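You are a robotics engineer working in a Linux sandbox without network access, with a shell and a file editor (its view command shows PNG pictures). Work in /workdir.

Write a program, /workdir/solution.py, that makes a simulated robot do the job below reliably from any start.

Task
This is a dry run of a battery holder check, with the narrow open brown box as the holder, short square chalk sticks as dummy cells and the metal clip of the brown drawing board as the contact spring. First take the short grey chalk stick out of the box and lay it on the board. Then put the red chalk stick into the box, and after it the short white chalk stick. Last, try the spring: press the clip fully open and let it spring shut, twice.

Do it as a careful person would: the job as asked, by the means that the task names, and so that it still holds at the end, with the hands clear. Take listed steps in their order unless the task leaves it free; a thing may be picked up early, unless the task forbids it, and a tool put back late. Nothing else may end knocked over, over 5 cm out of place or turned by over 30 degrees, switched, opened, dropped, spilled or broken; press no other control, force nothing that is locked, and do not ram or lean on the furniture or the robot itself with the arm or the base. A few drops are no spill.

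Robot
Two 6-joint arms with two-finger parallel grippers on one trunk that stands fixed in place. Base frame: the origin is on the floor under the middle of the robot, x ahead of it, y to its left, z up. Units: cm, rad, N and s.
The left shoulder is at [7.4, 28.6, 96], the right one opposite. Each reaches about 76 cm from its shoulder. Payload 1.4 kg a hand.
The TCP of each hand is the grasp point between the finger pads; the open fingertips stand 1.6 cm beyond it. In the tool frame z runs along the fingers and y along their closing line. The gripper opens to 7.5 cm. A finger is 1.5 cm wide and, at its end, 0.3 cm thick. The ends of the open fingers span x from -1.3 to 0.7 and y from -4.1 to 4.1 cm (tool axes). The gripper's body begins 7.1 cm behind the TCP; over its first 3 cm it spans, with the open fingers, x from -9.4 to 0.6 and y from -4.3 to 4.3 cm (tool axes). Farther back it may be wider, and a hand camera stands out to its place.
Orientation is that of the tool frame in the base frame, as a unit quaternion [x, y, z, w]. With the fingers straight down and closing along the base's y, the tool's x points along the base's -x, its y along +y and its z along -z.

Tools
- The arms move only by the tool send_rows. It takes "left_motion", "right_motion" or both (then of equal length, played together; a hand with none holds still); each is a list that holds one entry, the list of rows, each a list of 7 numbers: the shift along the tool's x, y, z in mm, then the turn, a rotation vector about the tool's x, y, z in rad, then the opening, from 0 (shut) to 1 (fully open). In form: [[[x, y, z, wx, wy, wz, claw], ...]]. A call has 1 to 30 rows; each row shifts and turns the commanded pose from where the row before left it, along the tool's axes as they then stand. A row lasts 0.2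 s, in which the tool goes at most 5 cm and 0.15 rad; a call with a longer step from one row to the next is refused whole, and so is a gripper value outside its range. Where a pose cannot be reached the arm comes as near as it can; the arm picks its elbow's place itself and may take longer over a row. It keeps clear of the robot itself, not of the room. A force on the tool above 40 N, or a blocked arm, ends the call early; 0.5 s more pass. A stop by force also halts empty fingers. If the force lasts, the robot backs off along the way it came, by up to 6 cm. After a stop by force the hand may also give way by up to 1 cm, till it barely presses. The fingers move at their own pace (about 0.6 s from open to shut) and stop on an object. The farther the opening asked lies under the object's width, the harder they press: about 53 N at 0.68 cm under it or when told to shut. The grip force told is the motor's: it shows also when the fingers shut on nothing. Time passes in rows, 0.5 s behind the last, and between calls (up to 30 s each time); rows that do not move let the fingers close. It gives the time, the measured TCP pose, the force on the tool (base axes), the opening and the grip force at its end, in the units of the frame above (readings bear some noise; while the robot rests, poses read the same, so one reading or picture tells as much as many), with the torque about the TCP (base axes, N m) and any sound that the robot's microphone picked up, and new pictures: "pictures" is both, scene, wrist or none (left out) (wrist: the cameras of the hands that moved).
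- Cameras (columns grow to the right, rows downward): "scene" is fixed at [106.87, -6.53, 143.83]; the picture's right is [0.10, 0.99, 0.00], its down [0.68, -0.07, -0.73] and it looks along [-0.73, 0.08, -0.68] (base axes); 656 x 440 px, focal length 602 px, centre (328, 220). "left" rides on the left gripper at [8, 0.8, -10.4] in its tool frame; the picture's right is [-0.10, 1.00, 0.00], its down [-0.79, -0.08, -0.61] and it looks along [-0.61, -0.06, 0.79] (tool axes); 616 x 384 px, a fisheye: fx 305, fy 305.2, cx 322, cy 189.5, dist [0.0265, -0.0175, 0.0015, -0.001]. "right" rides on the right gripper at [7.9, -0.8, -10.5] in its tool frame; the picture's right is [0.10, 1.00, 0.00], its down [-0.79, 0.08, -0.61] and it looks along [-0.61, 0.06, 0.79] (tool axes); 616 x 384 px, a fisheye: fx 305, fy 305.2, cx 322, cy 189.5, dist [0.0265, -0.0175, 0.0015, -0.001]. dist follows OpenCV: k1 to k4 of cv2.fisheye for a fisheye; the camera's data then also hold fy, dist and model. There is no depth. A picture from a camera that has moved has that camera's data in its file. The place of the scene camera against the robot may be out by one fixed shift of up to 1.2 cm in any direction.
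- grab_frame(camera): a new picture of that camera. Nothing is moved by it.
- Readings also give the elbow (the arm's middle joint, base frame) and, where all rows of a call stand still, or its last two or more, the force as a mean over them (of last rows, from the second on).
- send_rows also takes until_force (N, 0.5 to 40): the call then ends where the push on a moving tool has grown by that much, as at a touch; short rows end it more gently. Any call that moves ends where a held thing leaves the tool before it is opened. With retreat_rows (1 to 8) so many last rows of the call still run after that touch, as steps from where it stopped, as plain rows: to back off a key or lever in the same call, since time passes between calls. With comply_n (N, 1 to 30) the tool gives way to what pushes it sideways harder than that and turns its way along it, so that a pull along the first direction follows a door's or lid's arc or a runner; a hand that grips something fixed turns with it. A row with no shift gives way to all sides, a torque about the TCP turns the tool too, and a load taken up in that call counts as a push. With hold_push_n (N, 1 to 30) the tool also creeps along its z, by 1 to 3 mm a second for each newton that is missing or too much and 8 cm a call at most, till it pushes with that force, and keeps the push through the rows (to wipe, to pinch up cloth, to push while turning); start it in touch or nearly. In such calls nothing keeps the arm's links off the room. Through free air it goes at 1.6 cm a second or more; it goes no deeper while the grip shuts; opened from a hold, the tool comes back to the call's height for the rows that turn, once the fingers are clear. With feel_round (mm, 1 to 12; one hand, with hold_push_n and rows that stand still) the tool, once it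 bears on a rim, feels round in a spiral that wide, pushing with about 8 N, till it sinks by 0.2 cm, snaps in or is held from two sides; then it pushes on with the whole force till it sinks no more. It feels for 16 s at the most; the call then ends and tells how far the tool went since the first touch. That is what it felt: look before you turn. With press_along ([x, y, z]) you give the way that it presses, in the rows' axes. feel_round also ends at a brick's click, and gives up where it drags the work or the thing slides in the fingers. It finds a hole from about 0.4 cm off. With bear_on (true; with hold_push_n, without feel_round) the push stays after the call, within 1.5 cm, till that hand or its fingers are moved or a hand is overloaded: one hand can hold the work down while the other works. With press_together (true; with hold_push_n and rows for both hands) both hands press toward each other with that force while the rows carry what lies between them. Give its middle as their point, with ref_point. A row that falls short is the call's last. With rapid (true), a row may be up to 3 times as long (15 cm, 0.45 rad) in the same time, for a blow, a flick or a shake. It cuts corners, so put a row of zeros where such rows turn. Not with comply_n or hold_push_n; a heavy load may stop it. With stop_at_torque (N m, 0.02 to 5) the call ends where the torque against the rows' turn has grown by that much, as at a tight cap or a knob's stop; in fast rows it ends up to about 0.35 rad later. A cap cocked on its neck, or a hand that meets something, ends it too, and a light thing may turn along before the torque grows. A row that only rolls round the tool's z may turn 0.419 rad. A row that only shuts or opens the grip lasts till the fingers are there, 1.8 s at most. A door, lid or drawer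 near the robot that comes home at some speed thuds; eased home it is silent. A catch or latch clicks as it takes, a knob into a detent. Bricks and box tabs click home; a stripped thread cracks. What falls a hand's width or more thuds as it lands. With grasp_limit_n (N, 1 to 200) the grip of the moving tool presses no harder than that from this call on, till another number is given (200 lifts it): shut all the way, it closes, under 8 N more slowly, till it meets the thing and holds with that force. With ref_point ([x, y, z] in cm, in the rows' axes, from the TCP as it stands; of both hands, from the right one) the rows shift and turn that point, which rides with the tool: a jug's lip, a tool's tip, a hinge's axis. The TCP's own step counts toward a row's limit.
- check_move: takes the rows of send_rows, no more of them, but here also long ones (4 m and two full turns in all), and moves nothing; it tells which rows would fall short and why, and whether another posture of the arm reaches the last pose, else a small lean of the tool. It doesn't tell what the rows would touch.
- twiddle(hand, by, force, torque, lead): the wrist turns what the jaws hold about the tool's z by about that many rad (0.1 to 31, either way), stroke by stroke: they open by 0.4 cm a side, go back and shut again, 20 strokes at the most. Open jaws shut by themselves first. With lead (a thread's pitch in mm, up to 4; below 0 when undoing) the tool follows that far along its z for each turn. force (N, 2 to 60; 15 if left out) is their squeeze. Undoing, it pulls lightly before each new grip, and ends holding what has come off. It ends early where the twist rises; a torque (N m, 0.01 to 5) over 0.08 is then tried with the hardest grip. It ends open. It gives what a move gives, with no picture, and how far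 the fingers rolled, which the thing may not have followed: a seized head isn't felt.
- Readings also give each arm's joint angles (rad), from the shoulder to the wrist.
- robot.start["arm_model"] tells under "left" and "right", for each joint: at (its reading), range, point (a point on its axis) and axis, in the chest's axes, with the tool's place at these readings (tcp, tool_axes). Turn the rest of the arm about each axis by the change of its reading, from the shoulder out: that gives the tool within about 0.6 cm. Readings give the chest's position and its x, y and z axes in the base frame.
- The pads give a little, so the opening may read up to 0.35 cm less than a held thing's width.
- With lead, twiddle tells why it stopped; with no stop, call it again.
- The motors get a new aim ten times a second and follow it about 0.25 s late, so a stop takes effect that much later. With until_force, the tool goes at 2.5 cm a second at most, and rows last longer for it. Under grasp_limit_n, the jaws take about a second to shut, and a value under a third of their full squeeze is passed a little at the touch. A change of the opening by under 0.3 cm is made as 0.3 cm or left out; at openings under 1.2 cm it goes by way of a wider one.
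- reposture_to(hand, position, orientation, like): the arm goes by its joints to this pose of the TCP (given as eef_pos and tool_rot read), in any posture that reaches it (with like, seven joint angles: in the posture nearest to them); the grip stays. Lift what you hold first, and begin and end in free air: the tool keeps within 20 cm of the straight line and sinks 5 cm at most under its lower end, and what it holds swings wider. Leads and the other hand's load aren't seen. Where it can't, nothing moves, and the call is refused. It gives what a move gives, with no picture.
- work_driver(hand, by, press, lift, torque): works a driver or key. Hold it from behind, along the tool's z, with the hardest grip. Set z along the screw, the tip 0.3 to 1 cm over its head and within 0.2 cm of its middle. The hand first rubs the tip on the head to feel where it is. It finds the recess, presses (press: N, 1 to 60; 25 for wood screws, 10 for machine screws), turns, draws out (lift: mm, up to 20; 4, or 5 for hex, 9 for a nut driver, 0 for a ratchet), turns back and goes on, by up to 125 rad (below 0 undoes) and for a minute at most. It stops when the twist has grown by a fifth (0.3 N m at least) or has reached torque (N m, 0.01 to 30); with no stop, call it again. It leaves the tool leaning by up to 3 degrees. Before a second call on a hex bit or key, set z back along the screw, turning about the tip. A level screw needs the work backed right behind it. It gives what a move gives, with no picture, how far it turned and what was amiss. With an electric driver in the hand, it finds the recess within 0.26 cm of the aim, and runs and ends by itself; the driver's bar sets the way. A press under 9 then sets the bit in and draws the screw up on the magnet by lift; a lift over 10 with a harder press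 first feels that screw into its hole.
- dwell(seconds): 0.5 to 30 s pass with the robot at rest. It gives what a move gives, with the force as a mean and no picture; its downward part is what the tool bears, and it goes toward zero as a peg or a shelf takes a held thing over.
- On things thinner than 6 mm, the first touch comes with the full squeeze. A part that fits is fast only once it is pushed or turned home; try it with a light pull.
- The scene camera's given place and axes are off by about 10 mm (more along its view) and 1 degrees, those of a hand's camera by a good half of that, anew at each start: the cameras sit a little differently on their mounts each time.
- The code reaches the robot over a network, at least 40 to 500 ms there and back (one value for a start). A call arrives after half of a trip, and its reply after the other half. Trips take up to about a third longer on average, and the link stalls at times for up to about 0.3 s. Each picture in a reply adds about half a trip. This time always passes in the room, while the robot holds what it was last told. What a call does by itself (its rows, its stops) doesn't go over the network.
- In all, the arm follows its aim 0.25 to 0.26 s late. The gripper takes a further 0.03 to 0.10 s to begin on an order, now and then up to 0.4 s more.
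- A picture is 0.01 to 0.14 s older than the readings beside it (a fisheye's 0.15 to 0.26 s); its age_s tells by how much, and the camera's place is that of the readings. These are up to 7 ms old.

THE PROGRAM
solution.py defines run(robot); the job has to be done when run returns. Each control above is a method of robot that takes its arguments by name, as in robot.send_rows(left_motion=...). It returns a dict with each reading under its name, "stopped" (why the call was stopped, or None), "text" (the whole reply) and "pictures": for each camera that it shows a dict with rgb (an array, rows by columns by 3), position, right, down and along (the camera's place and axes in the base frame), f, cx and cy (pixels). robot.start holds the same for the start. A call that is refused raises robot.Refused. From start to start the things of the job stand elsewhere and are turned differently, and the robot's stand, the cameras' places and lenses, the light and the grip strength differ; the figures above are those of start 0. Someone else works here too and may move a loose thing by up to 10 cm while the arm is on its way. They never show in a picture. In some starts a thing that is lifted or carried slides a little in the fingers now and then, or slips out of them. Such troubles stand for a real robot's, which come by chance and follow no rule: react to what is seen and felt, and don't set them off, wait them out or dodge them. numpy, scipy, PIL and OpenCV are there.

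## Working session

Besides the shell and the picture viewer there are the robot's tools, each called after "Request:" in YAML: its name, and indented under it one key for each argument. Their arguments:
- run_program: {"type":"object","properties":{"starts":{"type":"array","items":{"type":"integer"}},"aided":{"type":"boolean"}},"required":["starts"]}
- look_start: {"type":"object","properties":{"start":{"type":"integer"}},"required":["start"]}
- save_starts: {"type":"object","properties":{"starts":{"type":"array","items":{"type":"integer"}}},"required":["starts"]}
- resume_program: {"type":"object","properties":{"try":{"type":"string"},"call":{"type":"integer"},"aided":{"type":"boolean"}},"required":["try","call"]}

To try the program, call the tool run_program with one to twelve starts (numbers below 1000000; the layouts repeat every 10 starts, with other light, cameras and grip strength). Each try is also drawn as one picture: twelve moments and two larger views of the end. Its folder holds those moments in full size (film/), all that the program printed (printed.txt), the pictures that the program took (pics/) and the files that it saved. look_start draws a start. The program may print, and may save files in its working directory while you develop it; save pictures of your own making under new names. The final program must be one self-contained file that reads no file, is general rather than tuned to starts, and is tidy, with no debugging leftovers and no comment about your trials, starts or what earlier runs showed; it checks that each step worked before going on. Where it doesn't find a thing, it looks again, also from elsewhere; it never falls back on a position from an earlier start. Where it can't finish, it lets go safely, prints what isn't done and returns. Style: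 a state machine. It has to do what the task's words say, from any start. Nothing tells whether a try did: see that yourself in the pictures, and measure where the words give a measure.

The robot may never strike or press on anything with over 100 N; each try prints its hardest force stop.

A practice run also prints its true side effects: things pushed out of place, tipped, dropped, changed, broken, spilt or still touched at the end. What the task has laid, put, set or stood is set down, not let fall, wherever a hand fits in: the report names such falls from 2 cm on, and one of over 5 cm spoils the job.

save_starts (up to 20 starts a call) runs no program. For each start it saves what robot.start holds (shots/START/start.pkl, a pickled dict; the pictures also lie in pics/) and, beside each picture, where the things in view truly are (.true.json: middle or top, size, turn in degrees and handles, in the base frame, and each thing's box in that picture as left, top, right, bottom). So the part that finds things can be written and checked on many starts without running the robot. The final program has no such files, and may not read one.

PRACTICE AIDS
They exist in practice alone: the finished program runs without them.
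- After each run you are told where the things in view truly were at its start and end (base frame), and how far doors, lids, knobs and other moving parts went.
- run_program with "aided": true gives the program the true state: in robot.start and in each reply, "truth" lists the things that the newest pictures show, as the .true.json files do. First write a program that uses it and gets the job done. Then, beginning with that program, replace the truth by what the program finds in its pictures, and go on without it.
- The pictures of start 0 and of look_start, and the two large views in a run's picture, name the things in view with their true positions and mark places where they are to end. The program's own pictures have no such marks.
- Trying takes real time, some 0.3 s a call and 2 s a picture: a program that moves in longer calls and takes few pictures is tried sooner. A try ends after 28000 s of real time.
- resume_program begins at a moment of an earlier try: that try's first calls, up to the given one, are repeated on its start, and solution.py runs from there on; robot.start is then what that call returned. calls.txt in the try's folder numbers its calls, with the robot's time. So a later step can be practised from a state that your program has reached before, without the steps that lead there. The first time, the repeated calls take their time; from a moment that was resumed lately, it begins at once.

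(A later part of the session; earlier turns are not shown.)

```bash
cd /workdir; cat src/e_bench.py; cat src/c_things.py
```

```text
# ------------------------------------------------------------------------ what lies where

class Bench:
    """The latest known places of the things on the table. The board's yaw points to its clip."""

    def __init__(self, survey):
        self.survey, self.things = survey, {}
        self.held, self.confirmed = None, set()  # the stick in the hand; what the last picture showed beyond doubt

    def support_z(self, point):
        rises = [rise for kind, rise in ((BOX, BOX_WALL), (BOARD, BOARD.height))
                 if kind in self.things and self.things[kind].inset(point) > 0]
        return self.survey.table_z + max(rises, default=0.0)

    def refit(self, view, thing, reach):
        if thing.kind not in STICKS:
            return fit(view, thing.at_height(self.survey.table_z), reach, self.things.get(BOARD))
        thing = thing.at_height(self.support_z(thing.foot))
        box = self.things.get(BOX)
        fits = [fit(view, replace(thing, shaded=shaded), reach, box) for shaded in (False, True)]
        stick = max(fits, key=lambda fitted: fitted.score - 0.2 * fitted.shaded)
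        inside = scored(view, self.within_walls(stick), box)
        return inside if inside.score > stick.score - 0.25 else stick

    def within_walls(self, stick):
        """A stick in the box, moved as far as it takes to lie between the walls, which may hide its ends."""
        box = self.things.get(BOX)
        if box is None or box.inset(stick.foot) < 0.3:
            return stick
        room = np.array([BOX.length, BOX.width]) / 2 - BOX_WALL
        askew = wrap(stick.yaw - box.yaw - np.pi / 2, np.pi)
        if stick.kind is GREY and abs(askew) < 0.15:
            stick = replace(stick, yaw=stick.yaw - askew)
        middle = box.local(stick.foot)
        play = np.maximum(room - (box.local(stick.corners()) - middle)[:, :2].max(0), 0)
        return replace(stick, foot=box.world([*np.clip(middle[:2], -play, play), middle[2]]))

    def sightings(self, view, kind, middle, half_size):
        """What looks like the kind of thing in a square of the table, the most convincing first."""
        found = [self.refit(view, guess, 0.6 if kind in STICKS else 1.5)
                 for guess in candidates(view, kind, middle, half_size, self.survey.table_z)]
        if kind is BOARD:
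            found = [facing_clip(view, board) for board in found]
        found = [thing for thing in found if thing.score > LIKELY and thing.seen > 0.3 and self.plausible(thing)]
        return sorted(found, key=lambda thing: -thing.score)

    def plausible(self, thing):
        if min(arm.radius(thing.foot) for arm in self.survey.kinematics.values()) > FARTHEST:
            return False
        if thing.kind not in STICKS:
            return True
        on_clip = thing.kind is not RED and any(part.inset(thing.foot) > -0.5 for part in self.clip_parts())
        return not on_clip and all(other.inset(thing.foot) < 0 for other in self.other_sticks(thing.kind)
                                   if other.score > SURE)

    def update(self, view):
        """Follows the things that a wrist picture shows well, and forgets those that have left their place."""
        self.confirmed.clear()
        for kind in (BOARD, BOX, *STICKS):
            thing = self.things.get(kind)
            if thing is None or kind is self.held or flat_distance(thing.foot, view.place) > 20 + kind.length / 2:
                continue
            fitted = self.refit(view, thing, 1.2)
            if fitted.seen < (0.4 if kind in STICKS else 0.15):
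                continue
            if fitted.score > SURE and (fitted.pinned or flat_distance(fitted.foot, thing.foot) < 0.7):
                self.confirm(fitted)
            elif not self.discover(view, kind, thing.foot, 14) and fitted.seen > 0.7 and fitted.score < LIKELY:
                del self.things[kind]

    def discover(self, view, kind, middle, half_size):
        """Takes the thing's place from a picture if that is beyond doubt."""
        for thing in self.sightings(view, kind, middle, half_size + kind.length / 2)[:1]:
            if thing.score > SURE and thing.seen > 0.45 and (thing.pinned or kind is GREY):
                self.confirm(thing)
                return True
        return False

    def confirm(self, thing):
        self.things[thing.kind] = thing
        self.confirmed.add(thing.kind)

    def shows_home(self, view, kind, point):
        """Whether the picture bears out that a stick's home is at the point. The board's edges may be out of sight."""
        if HOMES[kind] is BOX:
            return BOX in self.confirmed
        brown, shown = view.sample(flat_grid(point, 4, 0.5, point[2]), view.colours["brown"], view.shown)
        DEBUG("brown", (brown * shown).sum() / shown.sum(), shown.mean())
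        return (brown * shown).sum() > 0.6 * shown.sum()

    def other_sticks(self, kind):
        return [self.things[other] for other in STICKS if other is not kind and other in self.things]

    def clip_parts(self):
        return [self.things[BOARD].part(*part) for part in CLIP_PARTS] if BOARD in self.things else []

    def obstacles(self, kind):
        """All that stands up around a stick."""
        things = self.other_sticks(kind) + self.clip_parts()
        if BOX in self.things:
            x, y = (BOX.length - BOX_WALL) / 2, (BOX.width - BOX_WALL) / 2
            things += [self.things[BOX].part(sign * x, 0, BOX_WALL, BOX.width, BOX.height) for sign in (-1, 1)]
            things += [self.things[BOX].part(0, sign * y, BOX.length, BOX_WALL, BOX.height) for sign in (-1, 1)]
        return things

    def in_place(self, kind):
        """Whether a stick lies wholly in or on what it is meant for."""
        stick, home = self.things.get(kind), self.things.get(HOMES[kind])
        if stick is None or home is None:
            return False
        return home.inset(stick.corners()).min() > (1.0 if home.kind is BOARD else -0.1)

    def at_end_wall(self, kind):
        along = self.things[HOMES[kind]].local(self.things[kind].corners())[:, 0]
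        return HOMES[kind] is BOX and np.abs(along).max() > BOX.length / 2 - 0.3


def clearance(points, obstacles):
    return min((obstacle.gap(points) for obstacle in obstacles), default=np.inf)


@dataclass(frozen=True)
class Grip:
    """How to take a stick. Its middle then lies `ahead` of the fingertips, and its underside `below` them."""

    kind: Kind
    stance: Stance
    opening: float
    ahead: float
    below: float

    def stick_at(self, stance):
        return Thing(self.kind, stance.tip + self.ahead * unit(stance.heading) - self.below * UP, stance.heading)

    def rooms(self, stance, obstacles):
        """The room that the held stick and the loosened fingers have at a stance."""
        edges = np.linspace(*np.split(self.stick_at(stance).corners(), 2), 20).reshape(-1, 3)
        return np.array([clearance(edges, obstacles), clearance(stance.fingers(LOOSE_OPENING), obstacles)])


def plan_grip(arm, bench, stick):
    """The reachable grip across a stick that leaves the fingers most room."""
    obstacles, options = bench.obstacles(stick.kind), []
    if BOARD in bench.things and bench.things[BOARD].inset(stick.foot) < 0:
        obstacles.append(bench.things[BOARD])
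    for heading in (wrap(stick.yaw), wrap(stick.yaw + np.pi)):
        facing = np.cos(heading - arm.kinematics.bearing(stick.foot)) > 0.7
        least_pitch = 0.3 if stick.kind is GREY and facing else 0.0
        middle = arm.reaching(Stance(stick.foot, heading, least_pitch))
        if middle is None:
            continue
        for ahead, opening in itertools.product(np.arange(-1.5, 1.6, 0.25), (2.8, 2.0, 1.5)):
            stance = middle.moved(-ahead * unit(heading)).resting_on(stick.foot[2], opening)
            room = min(clearance(stance.fingers(opening), obstacles), 0.8)
            merit = (room + 0.15 * opening - 0.2 * abs(ahead) - abs(middle.roll)
                     - 0.3 * min(abs(heading - arm.stance.heading), 1.0) + 0.1 * arm.is_over(stance))
            options.append((merit, Grip(stick.kind, stance, opening, ahead, stance.tip[2] - stick.foot[2])))
    if not options:
        raise Setback(f"the {stick.kind.name} is out of reach")
    return max(options, key=lambda option: option[0])[1]


def plan_into_box(arm, bench, grip):
    """The stance that lays the held stick along the box, clear of all else and toward one end."""
    box, obstacles, options = bench.things[BOX], bench.obstacles(grip.kind), []
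    floor = bench.support_z(box.foot)
    for heading, end in itertools.product((wrap(box.yaw), wrap(box.yaw + np.pi)), (-1, 1)):
        farthest = box.world([4.0 * end, 0, 0]) + [0.7, 0, 0] - grip.ahead * unit(heading)
        leaned = arm.reaching(Stance(farthest, heading, grip.stance.pitch))
        if leaned is None:
            continue
        for along, across in itertools.product(np.arange(0, 4.3, 0.25), np.arange(-1.25, 1.3, 0.25)):
            tip = box.world([along * end, across, 0]) - grip.ahead * unit(heading)
            stance = replace(leaned, tip=tip).resting_on(floor, STICK_SIDE)
            rooms = grip.rooms(stance, obstacles)
            merit = (min(rooms.min(), 0.8) + 0.1 * np.minimum(rooms, 1.2).sum() + 0.15 * along * (grip.kind is RED)
                     - 0.5 * abs(leaned.roll) - 3 * (leaned.pitch - grip.stance.pitch)
                     - 0.4 * min(abs(heading - arm.stance.heading), 1.0) + 0.25 * arm.is_over(stance))
            options.append((merit, stance))
    if not options:
        raise Setback("the box is out of reach")
    return max(options, key=lambda option: option[0])[1]


def plan_onto_board(arm, bench, grip):
    """The reachable stance that lays the held stick on the board: right under the hand, or else near the middle."""
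    board, obstacles = bench.things[BOARD], bench.obstacles(grip.kind)
    grid = board_grid(board, np.arange(-12, 12.1, 1.5), np.arange(-7.5, 7.6, 1.5), BOARD.height).reshape(-1, 3)
    spots = [grip.stick_at(arm.here).at_height(grid[0, 2]).foot]
    spots += sorted(grid, key=lambda spot: 0.01 * np.linalg.norm(spot - board.foot) - board.inset(spot))
    spots = [spot for spot in spots if board.inset(spot) > 4.5 and clearance(spot[None], obstacles) > 5.5]
    for more_pitch, spot in itertools.product((0.0, 0.12, 0.25), spots):
        heading = arm.kinematics.bearing(spot)
        stance = Stance(spot - grip.ahead * unit(heading), heading, grip.stance.pitch + more_pitch)
        if all(arm.solve(stance.moved(shift)) is not None for shift in (LOW_HOVER * UP, unit(heading))):
            return stance.resting_on(spot[2], STICK_SIDE)
    raise Setback("the board is out of reach")


def plan_put_down(arm, bench, grip):
    """The stance that lays the held stick where it was taken or, if it is tight there, nearer to the shoulder."""
    back, obstacles = -unit(arm.kinematics.bearing(grip.stance.tip)), bench.obstacles(grip.kind)
    stances = [grip.stance.moved(distance * back) for distance in np.arange(0.0, 12.0, 1.5)]
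    stance = max(stances, key=lambda stance: min(*grip.rooms(stance, obstacles), 0.6))
    return stance.resting_on(bench.support_z(stance.tip), STICK_SIDE)


def plan_press(arm, board):
    """The stance that sets the shut fingers on the clip's tail, with the hand's camera over its jaw if it can be."""
    tail = board.world(CLIP_TOUCH)
    bearing = arm.kinematics.bearing(tail)
    stance = arm.reaching(Stance(tail, bearing + np.clip(wrap(board.yaw - bearing), -1.75, 1.75)))
    if stance is None:
        raise Setback("the clip is out of reach")
    return stance


# ------------------------------------------------------------------------------------ things

@dataclass(frozen=True)
class Kind:
    name: str
    colour: str
    length: float
    width: float
    height: float
    slack: float = 0.4  # how far its outline may be off and still count as a match


STICK_SIDE = 0.63
GREY = Kind("grey stick", "grey", 4.7, STICK_SIDE, STICK_SIDE)
RED = Kind("red stick", "red", 6.5, STICK_SIDE, STICK_SIDE)
WHITE = Kind("white stick", "white", 5.6, STICK_SIDE, STICK_SIDE)
STICKS = (GREY, RED, WHITE)
BOX = Kind("box", "brown", 15.0, 5.0, 1.8, slack=0.6)
BOARD = Kind("board", "brown", 35.0, 25.0, 0.4, slack=1.0)
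BOX_WALL = 0.15
HOMES = {GREY: BOARD, RED: BOX, WHITE: BOX}

# The clip, in the board's frame.
CLIP_PARTS = [(14.5, 0.0, 5.0, 9.0, 1.9), (16.7, 0.0, 1.8, 5.8, 3.3)]  # x, y, length, width, height: jaw and tail
CLIP_TOUCH = (17.25, 0.0, 3.25)
CLIP_STROKE = (0.62, 1.25)  # how far the tail's edge goes outward and down
JAW_WIDTH, JAW_SHUT, JAW_RISE = 9.0, 1.3, 1.15


@dataclass(frozen=True, eq=False)
class Thing:
    """A block that lies flat, with the middle of its underside at `foot` and its length along `yaw`."""

    kind: Kind
    foot: np.ndarray
    yaw: float
    score: float = 0.0
    seen: float = 0.0
    scale: float = 1.0
    shaded: bool = False  # whether only its top shows its colour
    pinned: bool = False  # whether both a side and an end of it were seen

    def world(self, local):
        return self.foot + np.asarray(local) @ turn(self.yaw * UP).T

    def local(self, points):
        return (points - self.foot) @ turn(self.yaw * UP)

    def at_height(self, z):
        return replace(self, foot=np.r_[self.foot[:2], z])

    def corners(self):
        return self.world(self.scale * cuboid(self.kind.length, self.kind.width, self.kind.height))

    def inset(self, points):
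        """How far inside the footprint the points lie; negative outside."""
        return ([self.kind.length / 2, self.kind.width / 2] - np.abs(self.local(points)[..., :2])).min(-1)

    def gap(self, points):
        """Distance from the block of the nearest of the points; negative if one is inside or under it."""
        local = self.local(points)
        beyond = np.c_[np.abs(local[:, :2]) - [self.kind.length / 2, self.kind.width / 2],
                       local[:, 2] - self.kind.height]
        return (np.linalg.norm(np.maximum(beyond, 0), axis=1) + np.minimum(beyond.max(1), 0)).min()

    def part(self, x, y, length, width, height):
        return Thing(Kind("part", "", length, width, height), self.world([x, y, 0]), self.yaw)


def outline(view, thing):
    """Points around a thing's coloured outline as the view sees it, all at one height, with outward normals."""
    corners = thing.corners()[1::2] if thing.shaded else thing.corners()
    level = (corners[:, 2].min() + corners[:, 2].max()) / 2
    flat = view.place + (corners - view.place) * ((view.place[2] - level) / (view.place[2] - corners[:, 2:]))
    hull = flat[cv2.convexHull(np.float32(flat[:, :2]), returnPoints=False).ravel()]
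    edges = np.roll(hull, -1, axis=0) - hull
    lengths = np.linalg.norm(edges, axis=1)
    points, normals = [], []
    for start, edge, length in zip(hull, edges, lengths):
        if length > 0.015 * lengths.sum():
            count = max(5, int(120 * length / lengths.sum()))
            points.append(start + np.linspace(0.12, 0.88, count)[:, None] * edge)
            normals.append(np.tile(np.cross(edge, UP) / length, (count, 1)))
    return np.vstack(points), np.vstack(normals)


def hidden(view, thing, points, neighbour):
    """Which points of an outline may be lost: the board's at its clip, the box's at the board, a stick's at a wall."""
    if thing.kind is BOARD:
        return np.abs(thing.local(points)[:, 1]) < JAW_WIDTH / 2 + 1
    if neighbour is None:
        return np.zeros(len(points), bool)
    top = neighbour.foot[2] + neighbour.kind.height
    inset = neighbour.inset(points + (view.place - points) * ((top - points[:, 2:]) / (view.place[2] - points[:, 2:])))
    if thing.kind is BOX:
        return inset > -1.5
    return np.where(neighbour.inset(points) > -0.3, inset < 0.35, inset > -0.2)


def fit(view, thing, reach, neighbour=None, free_scale=False):
    """Moves a thing till its outline lies on the edges of its colour, and scores the match."""
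    colour = view.colours[thing.kind.colour]
    band = 0.25 if thing.kind.width < 1 else 0.4
    cell = band / 6
    for span in np.maximum(reach * np.array([1, 1, 0.5, 0.3, 0.2]), 0.3):
        points, normals = outline(view, thing)
        steps = cell * np.arange(-round(span / cell) - 6, round(span / cell) + 7)
        value, shown = view.sample(points[:, None] + steps[:, None] * normals[:, None], colour, view.shown)
        drop = cv2.filter2D(value, -1, np.float32([[1, 2, 3, 4, 5, 6, 0, -6, -5, -4, -3, -2, -1]]) / 21)
        drop = (drop * (cv2.erode(shown, np.ones((1, 13))) > 0.99) * (1 - 0.25 * (steps / span) ** 2))[:, 6:-6]
        offset = steps[6:-6][drop.argmax(1)]
        used = (drop.max(1) > 0.22) & ~hidden(view, thing, points, neighbour)
        arms = points - thing.foot
        rows = np.c_[normals[:, :2], np.cross(arms, normals)[:, 2], (arms * normals).sum(1) * free_scale][used]
        change = np.zeros(4)
        for tolerance in span * np.array([2, 0.6, 0.3, 0.2]):
            weighted = rows.T / (1 + ((offset[used] - rows @ change) / tolerance) ** 2)
            change = np.linalg.solve(weighted @ rows + np.diag([0.3, 0.3, 1, 1]), weighted @ offset[used])
        thing = replace(thing, foot=thing.foot + [*change[:2], 0], yaw=thing.yaw + change[2],
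                        scale=thing.scale * (1 + change[3]))
    return scored(view, thing, neighbour)


def scored(view, thing, neighbour=None):
    """The thing with how much of its outline the view shows, and how well its four sides match there."""
    points, normals = outline(view, thing)
    steps = np.maximum(thing.kind.slack * np.array([-2, -1, 1]), -thing.kind.width / 2)
    value, shown = view.sample(points[:, None] + steps[:, None] * normals[:, None],
                               view.colours[thing.kind.colour], view.shown)
    known = (shown.min(1) > 0.99) & ~hidden(view, thing, points, neighbour)
    sides = np.round((np.arctan2(normals[:, 1], normals[:, 0]) - thing.yaw) / (np.pi / 2)) % 4
    contrast = value[:, :2].max(1) - value[:, 2]
    shown_sides = [side for side in range(4) if np.sum(known & (sides == side)) > 2]
    matches = [contrast[known & (sides == side)].mean() for side in shown_sides] or [0.0]
    return replace(thing, score=0.6 * np.mean(matches) + 0.4 * min(matches), seen=known.mean(),
                   pinned=len({side % 2 for side in shown_sides}) == 2)


def candidates(view, kind, middle, half_size, table_z, count=4):
    """The places in a square of the table that look most like the kind of thing."""
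    cell, ring = (0.2, 0.6) if kind.width < 1 else (kind.length / 35, kind.length / 10)
    grid = flat_grid(middle, half_size, cell, table_z + kind.height / 2)
    value, shown = view.sample(grid, view.colours[kind.colour], view.shown)
    signed = (2 * value - 1) * shown
    size = int((np.hypot(kind.length, kind.width) / 2 + 2 * ring) / cell)
    stencil = np.stack(np.meshgrid(*[cell * np.arange(-size, size + 1)] * 2, [0], indexing="ij"), -1)[:, :, 0]
    yaws, scores = np.linspace(0, np.pi, 30, endpoint=False), []
    for yaw in yaws:
        inset = Thing(kind, np.zeros(3), yaw).inset(stencil)
        inside, around = inset >= 0, (inset < -ring / 2) & (inset > -1.5 * ring)
        kernel = np.float32(inside / inside.sum() - around / around.sum())
        scores.append(cv2.filter2D(signed, -1, kernel, borderType=cv2.BORDER_CONSTANT))
    best, best_yaw = np.max(scores, axis=0), yaws[np.argmax(scores, axis=0)]
    for _ in range(count):
        at = np.unravel_index(best.argmax(), best.shape)
        if best[at] > 0.6:
            yield Thing(kind, np.r_[grid[at][:2], table_z], best_yaw[at])
        best[np.linalg.norm(grid - grid[at], axis=-1) < kind.length / 2] = 0


def board_grid(board, along, across, height):
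    return board.world(np.stack(np.meshgrid(along, across, [height], indexing="ij"), -1)[:, :, 0])


def facing_clip(view, board):
    """The board, turned so that its yaw points to the end that shows more metal."""
    def metal(turned):
        return view.sample(board_grid(turned, np.arange(12.5, 16, 0.5), np.arange(-3, 3.5), 1.0),
                           view.colours["metal"])[0].mean()

    return max((board, replace(board, yaw=wrap(board.yaw + np.pi))), key=metal)


def jaw_height(view, board):
    """How high the clip's jaw stands over the table, from how wide it looks to a camera above it."""
    cell = 0.04
    grid = board_grid(board, np.arange(10.0, 16.0, 0.1), np.arange(-8.0, 8.0, cell), JAW_SHUT)
    metal, = view.sample(grid, view.colours["metal"] * view.shown)
    width = max(np.sort((metal > 0.5).sum(1))[-3:].mean() * cell, cell)
    camera = view.place[2] - board.foot[2]
    return camera - (camera - JAW_SHUT) * JAW_WIDTH / width
```

```bash
cd /workdir; cat src/a_geometry.py; cat src/b_views.py
```

```text
"""Dry run of a battery holder check with three chalk sticks, a box and a drawing board's clip.

The arms' readings are some degrees off, so every wrist picture is matched to the grain of the
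table, which calibrates the arms and cameras as the job goes on. Things are found by colour and
outline, and the fingers are steered to them by sight. Lengths are in cm, angles in rad.
"""
import itertools
from contextlib import suppress
from copy import copy
from dataclasses import dataclass, replace
from functools import cached_property

import cv2
import numpy as np
from scipy.spatial.transform import Rotation

UP = np.array([0.0, 0.0, 1.0])
FINGERS_DOWN = np.diag([-1.0, 1.0, -1.0])
TABLE_GUESS = 76.0
ROW_TIME = 0.2

# The hand, in its tool frame.
FULL_OPENING = 7.5
TIP = np.array([0.1, 0.0, 1.6])
FINGER_APEX = np.array([0.6, 0.15, 1.6])
FINGER_FRONT = 0.65
FINGER_SECTIONS = [(1.6, -0.4, 0.3), (0.65, -1.45, 0.45), (-0.9, -2.6, 0.75), (-2.6, -3.5, 1.45),
                   (-5.2, -5.1, 2.55), (-6.2, -9.4, 2.55)]  # z, rear x, thickness

# The way of working.
SURE, LIKELY = 0.6, 0.35  # scores of a thing's match with a picture
WORK_MIDDLE, WORK_HALF_SIZE, FARTHEST = np.array([48.0, 0.0, 0.0]), 36.0, 68.0
LOW_HOVER, OVER_CLIP, HIGH_HOVER = 4.0, 5.2, 7.0  # heights of the fingertips over the table
LOOKING_RADII = (25.0, 56.0)  # how near to its shoulder and how far from it a hand goes for a look
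LOOSE_OPENING = 1.25
PINCH_OPENINGS = np.linspace(0.64, 0.612, 16)  # any narrower, and the gripper may use its full force
PINCH_FORCE, HOLD_FORCE = 1.7, 0.7
TOUCH_FORCE = 4.5
PRESS_FORCES = np.arange(8.0, 37.0, 3.0)
CALIBRATION_VIEWS = [((-5, 2, 0), 15, 0.0), ((0, -2, 0), 11, -0.9), ((3, 2, 0), 8, 0.7),
                     ((-3, 8, 0), 12, 0.3), ((0, 12, 0), 9, -0.4), ((-6, 4, 0), 17, -0.3)]  # shift, height, turn


# ---------------------------------------------------------------------------------- geometry

def turn(vector):
    """Rotation matrix of a rotation vector."""
    return cv2.Rodrigues(np.asarray(vector, float))[0]


def turn_vector(matrix):
    return cv2.Rodrigues(np.ascontiguousarray(matrix, float))[0].ravel()


def unit(angle):
    return np.array([np.cos(angle), np.sin(angle), 0.0])


def wrap(angle, period=2 * np.pi):
    return (angle + period / 2) % period - period / 2


def flat_distance(first, second):
    """The distance between two points as seen from above."""
    return np.linalg.norm((first - second)[:2])


def ramp(value, low, high):
    return np.clip((value - low) / (high - low), 0.0, 1.0)


def skew(vectors):
    return np.cross(np.eye(3), vectors[..., None, :])


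def attitude(heading, pitch=0.0, roll=0.0):
    """Tool axes that close across `heading`, pitched along that line and rolled about it."""
    return turn(heading * UP) @ turn([roll, 0, 0]) @ turn([0, -pitch, 0]) @ FINGERS_DOWN


def cuboid(length, width, height):
    return np.array(list(itertools.product((-length / 2, length / 2), (-width / 2, width / 2), (0.0, height))))


def finger_sections(opening):
    """Corners of the fingers' cross-sections in the tool frame: [finger, section, corner, xyz]."""
    return np.array([[[(x, side * (opening / 2 + y), z) for x in (rear, FINGER_FRONT) for y in (0, thickness)]
                      for z, rear, thickness in FINGER_SECTIONS] for side in (-1, 1)])


class Kinematics:
    """One arm's joint model, in the base frame."""

    MIN_ELBOW = 0.6
    JOINT_MARGIN = 0.05

    def __init__(self, start, side):
        model = start["arm_model"][side]
        chest, origin = np.array(start["chest axes"], float).T, np.array(start["chest position"], float)
        self.joints = [i for i, axis in enumerate(model["axis"]) if np.any(axis)]
        self.rest = np.array(model["at"])[self.joints]
        self.low, self.high = (np.array(model["range"])[self.joints] + [self.JOINT_MARGIN, -self.JOINT_MARGIN]).T
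        self.low[2] = self.MIN_ELBOW
        self.points = np.array(model["point"])[self.joints] @ chest.T + origin
        self.axes = np.array(model["axis"])[self.joints] @ chest.T
        self.axes /= np.linalg.norm(self.axes, axis=1, keepdims=True)
        self.tcp = chest @ model["tcp"] + origin
        self.tool = nearest_rotation(chest @ np.array(model["tool_axes"]).T)

    def chain(self, q):
        """TCP, tool axes, and each joint's axis and point."""
        rotation, shift, axes, points = np.eye(3), np.zeros(3), [], []
        for axis, point, angle in zip(self.axes, self.points, q - self.rest):
            axes.append(rotation @ axis)
            points.append(rotation @ point + shift)
            rotation = rotation @ turn(axis * angle)
            shift = points[-1] - rotation @ point
        return rotation @ self.tcp + shift, rotation @ self.tool, np.array(axes), np.array(points)

    def forward(self, q):
        return self.chain(q)[:2]

    def inverse(self, tcp, tool, q, offsets):
        """Joint readings that bring the tool to a pose, given the readings' offsets; None if out of reach."""
        last = np.inf
        for _ in range(40):
            at, rotation, axes, points = self.chain(q + offsets)
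            error = np.r_[tcp - at, 20 * turn_vector(tool @ rotation.T)]
            size = np.linalg.norm(error)
            if size < 0.01:
                return q
            if abs(last - size) < 0.01 * size:
                break
            last = size
            jacobian = np.vstack([np.cross(axes, at - points).T, 20 * axes.T])
            step = np.linalg.solve(jacobian.T @ jacobian + 0.05 * np.eye(6), jacobian.T @ error)
            q = np.clip(q + step * min(1.0, 0.6 / np.abs(step).max()), self.low, self.high)
        return None

    def bearing(self, point):
        return np.arctan2(point[1] - self.points[0, 1], point[0] - self.points[0, 0])

    def radius(self, point):
        return flat_distance(point, self.points[0])


def nearest_rotation(matrix):
    u, _, vt = np.linalg.svd(matrix)
    return u @ vt


# ---------------------------------------------------------------------------------- pictures

class View:
    """A picture with its camera model and the best estimate of where it was taken from."""

    FISHEYE_RIM = 1.04

    def __init__(self, picture, side=None, q=None, opening=None):
        self.rgb, self.side, self.q, self.opening = picture["rgb"], side, q, opening
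        self.focal = np.array([picture["f"], picture.get("fy", picture["f"])])
        self.centre = np.array([picture["cx"], picture["cy"]]) - 0.5
        self.distortion = picture["dist"] if picture.get("model") == "fisheye" else None
        self.told_place = np.array(picture["position"], float)
        self.told_axes = nearest_rotation(np.array([picture["right"], picture["down"], picture["along"]]).T)
        self.place, self.axes = self.told_place, self.told_axes
        self.tcp = self.tool = None
        self.own = np.zeros(6)  # shift and turn of this picture that the arm's model does not explain
        self.shown = np.ones(self.rgb.shape[:2], np.float32)

    def project(self, points):
        local = (points - self.place) @ self.axes
        if self.distortion is None:
            scale = 1 / np.maximum(local[..., 2], 1e-3)
        else:
            off_axis = np.maximum(np.hypot(local[..., 0], local[..., 1]), 1e-9)
            angle = np.arctan2(off_axis, local[..., 2])
            bent = angle * np.polyval([*self.distortion[::-1], 1.0], np.minimum(angle, self.FISHEYE_RIM) ** 2)
            scale = bent / off_axis
        return self.centre + self.focal * local[..., :2] * scale[..., None]

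    def sample(self, points, *images):
        """Values of the images at a 2-d array of points; zero outside the picture."""
        pixels = self.project(points).astype(np.float32)
        return [cv2.remap(image, pixels, None, cv2.INTER_LINEAR) for image in images]

    def with_hand_at(self, tool):
        """The same picture and mask, as if the fingertips stood at the origin with these tool axes."""
        view, rotation = copy(self), tool @ self.tool.T
        view.place, view.axes = rotation @ (self.place - self.tcp - self.tool @ TIP), rotation @ self.axes
        return view

    def mask_hand(self):
        """Marks what the fingers, the hand's body and the fisheye's dark rim cover."""
        self.shown[:] = 0
        cv2.circle(self.shown, np.int32(self.centre), int(self.FISHEYE_RIM * self.focal[0]), 1, -1)
        parts = [finger[i:i + 2].reshape(-1, 3) for finger in finger_sections(self.opening) for i in range(5)]
        parts += [cuboid(10.0, 1.0, 3.5) + [-4.3, y, -9.3] for y in np.arange(-5.0, 5.5)]
        for part in parts:
            self.mask(self.tcp + part @ self.tool.T)

    def mask(self, corners):
        hull = cv2.convexHull(np.int32(np.round(self.project(corners))))
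        cv2.fillConvexPoly(self.shown, hull, 0)
        cv2.polylines(self.shown, [hull], True, 0, 5)

    def balanced(self):
        """The picture's red, green and blue, smoothed and freed of the cast that its neutral parts show."""
        rgb = cv2.GaussianBlur(self.rgb.astype(np.float32), (0, 0), 0.7) + 6
        lit = rgb[(rgb[..., 1] > 70) & (rgb.max(2) < 250)]
        tints, cast = np.log(lit / lit[:, 1:2]), np.float32([0.03, 0.0, -0.05])
        for width in (0.25, 0.12):
            neutral = np.abs(tints - cast).sum(1) < width
            if neutral.sum() > 500:
                cast = np.median(tints[neutral], axis=0)
        return cv2.split(rgb * np.exp(-cast))

    @cached_property
    def colours(self):
        """How well each pixel fits each kind of surface, from 0 to 1."""
        r, g, b = self.balanced()
        redness, yellowness = np.log(r / g), np.log(g / b)
        sure = (yellowness > 0.85) & (redness < 0.47) & (r > 70)
        table_r, table_gb = (np.median(r[sure]), np.median((g - b)[sure])) if sure.sum() > 500 else (185.0, 110.0)
        red = ramp(redness, 0.41, 0.58) * (1 - ramp(g / table_r, 0.47, 0.62))
        plain = 1 - ramp(redness + yellowness, 0.14, 0.32)
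        glare = np.maximum(ramp(r / table_r, 0.8, 0.92), ramp((g - b) / table_gb, 0.33, 0.48))
        wood, light = (1 - red) * (1 - plain), b / table_r
        return {"table": wood * np.maximum(ramp(yellowness, 0.55, 0.85), glare),
                "brown": wood * (1 - ramp(yellowness, 0.4, 1.1)) * (1 - glare),
                "red": red,
                "metal": plain,
                "white": plain * ramp(light, 0.54, 0.75),
                "grey": plain * ramp(light, 0.16, 0.27) * (1 - ramp(light, 0.92, 1.08))}

    def grain(self, grid):
        """The table's fine pattern on a grid of points, and where it can be trusted."""
        green, table, shown = self.sample(grid, self.rgb[..., 1].astype(np.float32), self.colours["table"], self.shown)
        cm_per_pixel = ((grid - self.place) ** 2).sum(-1) / (self.place[2] - grid[..., 2]) / self.focal[0]
        good = cv2.erode(np.float32((table > 0.5) & (shown > 0.99) & (cm_per_pixel < 0.32)), np.ones((5, 5)))
        level = np.log(green + 10) * good
        fine, coarse = (cv2.GaussianBlur(level, (0, 0), s) / (cv2.GaussianBlur(good, (0, 0), s) + 1e-6)
                        for s in (1.2, 6))
        return np.clip(fine - coarse, -0.1, 0.1) * good, good


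def peak_offset(scores):
    """Sub-pixel offset of a correlation's peak from its middle, and its sharpness; None if there is no clear one."""
    i, j = np.unravel_index(scores.argmax(), scores.shape)
    if scores[i, j] < 0.55 or min(i, j) == 0 or max(i, j) == len(scores) - 1:
        return None
    near = scores[i - 1:i + 2, j - 1:j + 2].astype(float)
    slope = np.array([near[2, 1] - near[0, 1], near[1, 2] - near[1, 0]]) / 2
    twist = (near[2, 2] + near[0, 0] - near[2, 0] - near[0, 2]) / 4
    bend = -np.array([[np.diff(near[:, 1], 2)[0], twist], [twist, np.diff(near[1], 2)[0]]])
    if np.linalg.eigvalsh(bend)[0] < 1e-4:
        return None
    offset = np.array([i, j]) - len(scores) // 2 + np.clip(np.linalg.solve(bend, slope), -1, 1)
    return offset, np.linalg.cholesky(bend / (1.05 - near[1, 1])).T


def match_grain(first, second, table_z, reach):
    """Patches of table seen in both views: their rays in each camera's frame, and their weights."""
    cell, half = 0.1, 20
    grid = flat_grid(first.place + 10 * first.axes[:, 2], 24, cell, table_z)
    (one, one_good), (two, two_good) = first.grain(grid), second.grain(grid)
    wide = half + int(reach / cell)
    found = []
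    for i, j in itertools.product(range(wide, len(grid) - wide, half), repeat=2):
        patch = np.s_[i - half:i + half, j - half:j + half]
        if min(one_good[patch].mean(), two_good[patch].mean()) > 0.8:
            around = two[i - wide:i + wide, j - wide:j + wide]
            peak = peak_offset(cv2.matchTemplate(around, one[patch], cv2.TM_CCOEFF_NORMED))
            if peak:
                found.append((grid[i, j], grid[i, j] + cell * np.r_[peak[0], 0], peak[1] * 3 / cell))
    if len(found) < 8:
        return None
    here, there, weights = map(np.array, zip(*found))
    return (here - first.place) @ first.axes, (there - second.place) @ second.axes, weights


def flat_grid(centre, half_size, cell, z):
    steps = np.arange(-half_size, half_size, cell)
    return np.stack(np.meshgrid(centre[0] + steps, centre[1] + steps, [z], indexing="ij"), -1)[:, :, 0]


def fingertip_pixels(views):
    """The two open fingers' apexes, from pictures in which only the background changes; None if unclear."""
    view = views[-1]
    brightest = np.max([cv2.GaussianBlur(v.rgb[..., 0].astype(np.float32), (0, 0), 0.6) for v in views], axis=0)
    expected, apexes = view.project(view.tcp + apex_points(view.opening) @ view.tool.T), []
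    for x, y in np.int32(expected):
        window = brightest[y - 50:y + 50, x - 50:x + 50]
        finger, background = np.percentile(window, 3), np.median(window[:25])
        _, labels, stats, _ = cv2.connectedComponentsWithStats(np.uint8(window < 0.6 * finger + 0.4 * background))
        if background < 1.5 * finger + 15 or len(stats) < 2:
            return None
        rows, columns = np.nonzero(labels == 1 + stats[1:, cv2.CC_STAT_AREA].argmax())
        top = rows.min()
        column = columns[rows < top + 3].mean()
        pointed = np.sum(rows == top + 3) < 12 and 7 < np.sum(rows == top + 12) < 20
        if top == 0 or abs(column - 50) > 36 or not pointed:
            return None
        apexes.append([x - 50 + column, y - 50 + top - 0.5])
    span, expected_span = complex(*np.diff(apexes, axis=0)[0]), complex(*np.diff(expected, axis=0)[0])
    size, tilt = abs(span / expected_span), np.angle(span / expected_span)
    return np.array(apexes) if abs(size - 1) < 0.15 and abs(tilt) < 0.05 else None


def apex_points(opening):
    return (FINGER_APEX + [0, opening / 2, 0]) * [[1, -1, 1], [1, 1, 1]]


class Survey:
    """Bundle adjustment of both arms' offsets, the cameras' places and the table's height."""

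    ARM_SPREAD = [0.02, 0.03, 0.04, 0.06, 0.06, 0.05] + [0.7] * 3 + [0.012] * 3 + [2.0] * 3
    WRIST_SPREAD = [0.1] * 3 + [0.004] * 3
    SCENE_SPREAD = [1.5] * 3 + [0.025] * 3
    SLOTS = {"left": 1, "right": 16}
    SHARED = 31

    def __init__(self, kinematics):
        self.kinematics, self.scene = kinematics, None
        self.views, self.matches, self.fingertips = [], {}, {}
        self.shared = np.zeros(self.SHARED)  # the table's height, then each arm's fifteen numbers
        self.scene_height = None

    @property
    def table_z(self):
        return TABLE_GUESS + self.shared[0]

    def arm(self, side):
        """Joint offsets, the shift and turn of the camera on its mount, and the shift of the whole arm."""
        return np.split(self.shared[self.SLOTS[side]:self.SLOTS[side] + 15], [6, 9, 12])

    def begin(self, scene):
        self.scene, self.views = scene, [scene]

    def knows(self, side):
        """Whether the fingertips were seen and three of the hand's pictures are tied to others."""
        return side in self.fingertips and len({view for view, _ in self.matches if view.side == side}) >= 3

    def take_scale(self):
        """Fixes the scene camera's height over the table by how large it sees the board."""
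        for guess in candidates(self.scene, BOARD, WORK_MIDDLE, WORK_HALF_SIZE + BOARD.length / 2, self.table_z, 1):
            board = fit(self.scene, fit(self.scene, guess, 1.5), 1.5, free_scale=True)
            if board.score > SURE:
                self.scene_height = (self.scene.place[2] - self.table_z) / board.scale
                self.adjust()

    def scene_view(self, picture):
        view = View(picture)
        view.place, view.axes = self.scene.place, self.scene.axes
        return view

    def add(self, view):
        """Ties a wrist picture to the scene picture and to its neighbours."""
        apart = [(np.linalg.norm(other.place - view.place), i) for i, other in enumerate(self.views) if other.side]
        partners = [self.scene] + [self.views[i] for distance, i in sorted(apart) if 2 < distance < 25][:2]
        known = sum(other.side == view.side for other, _ in self.matches)
        self.views.append(view)
        for reach in (9.0, 1.5, 0.5) if known < 4 else (2.0, 0.5):
            for other in partners:
                self.matches.pop((view, other), None)
                match = match_grain(view, other, self.table_z, reach)
                if match:
                    self.matches[view, other] = match
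            misfits = self.adjust()
        for other in partners:
            if misfits.get((view, other), 0) > 1.5:
                del self.matches[view, other]
                self.adjust()
        self.find_fingertips(view.side)
        if known < 12:
            self.take_scale()
        view.mask_hand()

    def find_fingertips(self, side):
        """Fixes the camera's place on the hand by where it sees the fingertips."""
        views = [view for view in self.views if view.side == side and view.opening > FULL_OPENING - 0.1]
        if views[-1:] == self.views[-1:] and (len(views) < 6 or side not in self.fingertips):
            pixels = fingertip_pixels(views)
            if pixels is not None:
                self.fingertips[side] = views[-1], pixels
                self.adjust()

    def pose(self, view):
        """Updates a view's pose. Returns the derivative of its shift and turn by the shared numbers."""
        derivative = np.zeros((6, self.SHARED))
        place, axes = view.told_place, view.told_axes
        if view.side:
            offsets, shift, twist, arm_shift = self.arm(view.side)
            read_tcp, read_tool = self.kinematics[view.side].forward(view.q)
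            tcp, tool, joint_axes, joint_points = self.kinematics[view.side].chain(view.q + offsets)
            place = tcp + tool @ (read_tool.T @ (place - read_tcp) + shift)
            axes = tool @ turn(twist) @ read_tool.T @ axes
            slot = self.SLOTS[view.side]
            derivative[:, slot:slot + 6] = np.vstack([np.cross(joint_axes, place - joint_points).T, joint_axes.T])
            derivative[:, slot + 6:slot + 12] = np.kron(np.eye(2), tool)
            derivative[:3, slot + 12:slot + 15] = np.eye(3)
            place, tcp = place + arm_shift, tcp + arm_shift
            view.tcp, view.tool = place + view.own[:3] + turn(view.own[3:]) @ (tcp - place), turn(view.own[3:]) @ tool
        view.place, view.axes = place + view.own[:3], turn(view.own[3:]) @ axes
        return derivative

    def adjust(self):
        """Robust Gauss-Newton steps over all that was seen. Returns each pair of views' typical misfit."""
        spread = np.concatenate([[2.0], self.ARM_SPREAD * 2]
                                + [self.WRIST_SPREAD if view.side else self.SCENE_SPREAD for view in self.views])
        columns = {view: self.SHARED + 6 * i + np.arange(6) for i, view in enumerate(self.views)}
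        misfits = {}
        for tolerance in (12, 5, 2, 1.2, 1.2):
            derivatives = {view: self.pose(view) for view in self.views}
            terms = list(self.anchors())
            for pair, (*rays, weights) in self.matches.items():
                gap, jacobian = self.table_gap(pair, rays, derivatives)
                gap = np.einsum("nij,nj->ni", weights, gap)
                size = np.linalg.norm(gap, axis=1)
                misfits[pair], trust = np.median(size), 1 / np.hypot(1, size / tolerance)
                jacobian = (weights @ jacobian * trust[:, None, None]).reshape(2 * len(gap), -1)
                terms.append((np.r_[:self.SHARED, columns[pair[0]], columns[pair[1]]],
                              (gap * trust[:, None]).ravel(), jacobian))
            values = np.concatenate([self.shared] + [view.own for view in self.views])
            normal, gradient = np.diag(spread ** -2), values / spread ** 2
            for used, residual, jacobian in terms:
                normal[np.ix_(used, used)] += jacobian.T @ jacobian
                gradient[used] += jacobian.T @ residual
            values = values - np.linalg.solve(normal, gradient)
            self.shared = values[:self.SHARED]
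            for view in self.views:
                view.own = values[columns[view]]
        for view in self.views:
            self.pose(view)
        return misfits

    def table_gap(self, pair, rays, derivatives):
        """How far apart matched rays meet the table, with the derivative by the shared and both views' numbers."""
        gap, shared, own = 0, 0, []
        for view, local, sign in zip(pair, rays, (1, -1)):
            ray = local @ view.axes.T
            slope, drop = ray / ray[:, 2:], self.table_z - view.place[2]
            gap = gap + sign * (view.place + slope * drop)[:, :2]
            by_shift = sign * (np.eye(3) - slope[:, :, None] * UP)[:, :2]
            own.append(np.concatenate([by_shift, -by_shift @ skew(slope * drop)], axis=2))
            shared = shared + own[-1] @ derivatives[view]
            shared[:, :, 0] += sign * slope[:, :2]
        return gap, np.concatenate([shared] + own, axis=2)

    def anchors(self):
        """The board's size, the hands' read places and the fingertips' pixels, as (columns, residual, derivative)."""
        for view in self.views[1:]:
            spread, kinematics = 1.5, self.kinematics[view.side]
            offsets, *_, arm_shift = self.arm(view.side)
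            tcp, _, axes, points = kinematics.chain(view.q + offsets)
            residual = tcp + arm_shift - kinematics.forward(view.q)[0]
            jacobian = np.c_[np.cross(axes, tcp - points).T, np.eye(3)]
            yield self.SLOTS[view.side] + np.r_[:6, 12:15], residual / spread, jacobian / spread
        if self.scene_height:
            spread = 0.3
            residual = self.scene.place[2] - self.table_z - self.scene_height
            yield [0, self.SHARED + 2], np.array([residual]) / spread, np.array([[-1.0, 1.0]]) / spread
        for side, (view, pixels) in self.fingertips.items():
            spread, step = 0.7, 1e-3
            tips = view.tcp + apex_points(view.opening) @ view.tool.T
            seen = view.project(tips)
            motions = [np.tile(axis, (2, 1)) for axis in view.tool.T]
            motions += [np.cross(axis, tips - view.place) for axis in view.tool.T]
            jacobian = np.array([(view.project(tips - step * motion) - seen).ravel() / step for motion in motions]).T
            yield self.SLOTS[side] + np.arange(6, 12), (seen - pixels).ravel() / spread, jacobian / spread
```

```bash
cd /workdir; cat solution.py | head -60; ls runs | tail -40; cat dev/debug.py dev/inject.py dev/p1.py
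```

```text
import numpy as np
def run(robot):
    def grip(o):
        r=robot.send_rows(right_motion=[[[0,0,0,0,0,0,o/7.5]]]); return r
    t=robot.start['time_s']; L=[]
    for i in range(120):
        a=grip(1.25); r=grip(0.633)
        L.append('%.2f>%.2f/%.1f'%(a['right_gripper_width'],r['right_gripper_width'],r['right_grasp_force']))
        if r['right_grasp_force']>20 or 'crash' in r['text']: print('EVENT',i,[l for l in r['text'].split('\n') if 'sound' in l or 'crash' in l]); break
    print(len(L),' '.join(L[-60:]))
038_start31
038_start32
038_start33
038_start45
038_start46
038_start47
038_start59
042_start106
042_start114
042_start116
042_start117
042_start120
042_start128
042_start132
042_start142
042_start143
042_start154
042_start31
042_start33
043_start143
043_start200
043_start201
043_start202
043_start203
043_start204
043_start205
043_start206
043_start207
043_start208
043_start209
043_start213
044_start220
044_start221
044_start222
044_start223
044_start224
044_start225
044_start227
044_start228
045_start221


# ---- development only
import pickle, time
np.set_printoptions(precision=2,suppress=True,linewidth=220)
OUT=open('out.txt','w'); VIEWS=[]
NAMES={'willow charcoal box':BOX,'grey pastel stick':GREY,'sanguine pastel stick':RED,'white pastel stick':WHITE,'drawing board':BOARD}
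def say(*a): print(*a,file=OUT,flush=True)
def show(t): return '%s %.1f %.1f y%.0f s%.2f v%.2f'%(t.kind.name[:4],t.foot[0],t.foot[1],np.degrees(t.yaw),t.score,t.seen)
def DEBUG(tag,*a):
    if tag=='look':
        view,job=a; S=job.survey
        say('  look#%d t%.0f'%(len(VIEWS),job.arm.reply['time_s']),job.arm.tip-[0,0,S.table_z],'err',job.arm.tip-job.arm.stance.tip,'m',[len(m[2]) for k,m in S.matches.items() if k[0] is view],'tz %.2f'%S.table_z,'|',' | '.join(show(t) for t in job.bench.things.values()))
        tr=[t for t in job.arm.reply.get('truth',[]) if t['name'] in NAMES and 'centre' in t]
        if tr: say('      true:',' | '.join('%s %s y%s t%s'%(t['name'][:4],t['centre'],t['yaw'],t.get('tilt')) for t in tr))
        VIEWS.append(dict(pic=job.arm.reply['pictures'][view.side],side=view.side,q=view.q,opening=view.opening,place=view.place,axes=view.axes,tcp=view.tcp,tool=view.tool,table_z=S.table_z,things={t.kind.name:(t.foot,t.yaw,t.score) for t in job.bench.things.values()},truth=tr,held=job.bench.held and job.bench.held.name))
    else: say('  ',tag,*[show(x) if isinstance(x,Thing) else np.round(x,2) for x in a])
STATE=['']
def _wrap(name):
    f=getattr(Job,name)
    def g(self):
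        STATE[0]=name; a=self.arm; say(name,self.kind and self.kind.name,'t%.0f'%a.reply['time_s'],'tip',a.tip-[0,0,self.survey.table_z],'w',a.opening,a.squeeze,'hpr',np.degrees([a.stance.heading,a.stance.pitch,a.stance.roll]),'F',a.reply[a.side+'_force'])
        try: return f(self)
        except Exception as e: say('  !!',repr(e)); raise
    g.__name__=name; setattr(Job,name,g)
for _n in "begin choose_step recover finish give_up find_stick align_with_stick grasp lift carry set_down check_laid review find_clip press_clip release_clip".split(): _wrap(_n)
SENDS=[]
_send=Arm.send
def send(self,aims,**o):
    try: _send(self,aims,**o)
    finally:
        r=self.reply; SENDS.append(dict(side=self.side,t=r['time_s'],aim=self.aim,q=self.q,F=r[self.side+'_force'],M=r[self.side+'_wrist_torque'],w=self.opening,sq=self.squeeze,tip=self.tip-[0,0,self.survey.table_z],off=self.offsets.copy(),stopped=r['stopped'],text=r['text'],state=STATE[0],truth=[t for t in r.get('truth',[]) if 'clip' in t['name'] or t['name'] in NAMES]))
Arm.send=send
_run=run
def run(robot):
    try: _run(robot)
    finally: pickle.dump(VIEWS,open('views.pkl','wb')); pickle.dump(SENDS,open('sends.pkl','wb'))

# ---- development only: made-up troubles to exercise the recovery
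MODE='%MODE%'
RNG=[None]; DONE=set()
def _once(key):
    if key in DONE: return False
    DONE.add(key); return True
def _shift(job,kinds,lo=4,hi=10):
    d=RNG[0].uniform(lo,hi)*unit(RNG[0].uniform(0,6.283))
    if BOX in kinds or BOARD in kinds: d[0]=-abs(d[0]) if job.bench.things[kinds[0]].foot[0]+abs(d[0])>64 else d[0]
    for k in kinds:
        if k in job.bench.things: t=job.bench.things[k]; job.bench.things[k]=replace(t,foot=t.foot+d)
    say('  ## shifted',[k.name for k in kinds],d); print('## shifted',[k.name for k in kinds],d[:2])
_co=Job.carry_over
def carry_over(self,stance):
    if 'slip' in MODE and STATE[0]=='carry' and _once(('slip',self.kind)):
        share=RNG[0].uniform(0.1,1.0); a=self.arm.here
        mid=Stance(a.tip+share*(stance.tip-a.tip),a.heading+share*(stance.heading-a.heading),a.pitch+share*(stance.pitch-a.pitch),a.roll+share*(stance.roll-a.roll))
        _co(self,mid); claw=self.arm.claw
        self.arm.set_opening(LOOSE_OPENING); self.arm.set_opening(claw)
        say('  ## dropped at',share,self.arm.tip); print('## dropped',self.kind.name,round(share,2),self.arm.tip)
        raise Setback('left the tool')
    _co(self,stance)
Job.carry_over=carry_over
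def _before(name,action):
    f=getattr(Job,name)
    def g(self):
        action(self); return f(self)
    g.__name__=name; setattr(Job,name,g)
def _b(job):
    if RNG[0] is None: RNG[0]=np.random.default_rng(int(job.robot.start['pictures']['scene']['rgb'].sum()))
_before('begin',_b)
if 'move' in MODE:
    _before('align_with_stick',lambda j:_once(('a',j.kind)) and _shift(j,[BOX,GREY] if j.kind is GREY else [j.kind]))
    _before('carry',lambda j:_once(('c',j.kind)) and _shift(j,[BOARD] if j.kind is GREY else [BOX,RED] if j.kind is WHITE else [BOX]))
    _before('find_clip',lambda j:_once('f') and _shift(j,[BOARD,GREY]))
exec(open('/workdir/dev/replay.py').read())
import os,re
rows=[]
for run in sorted(glob.glob('runs/0[3-9]*')):
    if not os.path.exists(run+'/sends.pkl'): continue
    S=pickle.load(open(run+'/sends.pkl','rb')); k=0; prev=None
    for s in S:
        if s.get('state')!='grasp': k=0; prev=None; continue
        if prev is not None and prev['w']>1.0 and s['w']<0.95 and int(run[5:8])>=35:
            rows.append((int(run[5:8]),int(run.split('start')[1]),k,s['w'],s['sq'],s['t']-prev['t'])); k+=1
        prev=s
R=np.array(rows); np.save('tmp/pinch.npy',R); print(len(R))
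R=R[~((R[:,0]==44)&np.isin(R[:,1],(221,228))&(R[:,4]<0.5))]
for k in range(16):
    r=R[R[:,2]==k]
    if len(r): print(k,'%.3f'%PINCH_OPENINGS[k],len(r),'w',np.percentile(r[:,3],[0,10,50,90,100]),'sq',np.percentile(r[:,4],[0,10,50,90,100]))
print(R[R[:,4]>5])
```

```bash
cd /workdir; cat runs/045_start221/printed.txt; ls runs/045_start221 runs/044_start221; sed -n 1,40p runs/044_start221/calls.txt | cut -c1-200
```

```text
EVENT 1 ['heard: crash']
2 1.28>0.61/4.7 1.22>0.59/0.0
runs/044_start221:
calls.txt
film
film.png
out.txt
pics
printed.txt
sends.pkl
solution.py
views.pkl

runs/045_start221:
calls.txt
film
film.png
printed.txt
solution.py
1 0.8 s reposture_to
2 3.7 s send_rows
3 4.5 s reposture_to
4 7.0 s send_rows
5 7.1 s grab_frame
6 10.3 s send_rows
7 11.0 s send_rows
8 14.1 s send_rows
9 14.8 s send_rows
10 19.6 s send_rows
11 20.4 s send_rows
12 24.6 s send_rows
13 25.4 s send_rows
14 28.2 s send_rows
15 29.0 s send_rows
16 31.9 s send_rows
17 33.1 s send_rows
18 33.8 s send_rows
19 34.9 s send_rows
20 35.8 s send_rows
21 36.6 s send_rows
22 37.5 s send_rows
23 38.3 s send_rows
24 39.2 s send_rows
25 40.0 s send_rows
26 41.0 s send_rows
27 41.9 s send_rows
28 42.7 s send_rows
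29 44.4 s send_rows
30 45.2 s send_rows
31 46.7 s send_rows
32 48.1 s send_rows
33 49.6 s send_rows
34 50.4 s send_rows
35 55.5 s send_rows
36 55.6 s grab_frame
37 60.1 s send_rows
38 60.8 s send_rows
39 64.0 s send_rows
40 64.8 s send_rows
```

```bash
cd /workdir; ls runs | head -150 | tr '\n' ' '; for r in $(ls -d runs/0[0-2]* | head -80); do if grep -qi 'limit\|>' $r/printed.txt 2>/dev/null; then echo $r $(wc -c < $r/printed.txt); fi; done
```

```text
002_start0 003_start0 003_start1 003_start2 004_start0 005_start0 006_start0 006_start3 007_start0 008_start0 009_start0 010_start0 011_start0 012_start0 013_start0 014_start0 015_start0 016_start0 017_start0 018_start0 019_start0 020_start0 021_start0 022_start0 023_start0 024_start0 025_start0 026_start0 027_start0 028_start0 029_start0 030_start1 030_start3 030_start4 031_start3 032_start3 033_start3 034_start2 034_start4 034_start8 035_start5 035_start6 035_start7 035_start9 036_start15 036_start16 036_start17 036_start19 037_start20 037_start21 037_start22 037_start23 037_start24 037_start28 038_start30 038_start31 038_start32 038_start33 038_start45 038_start46 038_start47 038_start59 042_start106 042_start114 042_start116 042_start117 042_start120 042_start128 042_start132 042_start142 042_start143 042_start154 042_start31 042_start33 043_start143 043_start200 043_start201 043_start202 043_start203 043_start204 043_start205 043_start206 043_start207 043_start208 043_start209 043_start213 044_start220 044_start221 044_start222 044_start223 044_start224 044_start225 044_start227 044_start228 045_start221 runs/002_start0 9049
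runs/004_start0 1127
runs/025_start0 1213
```

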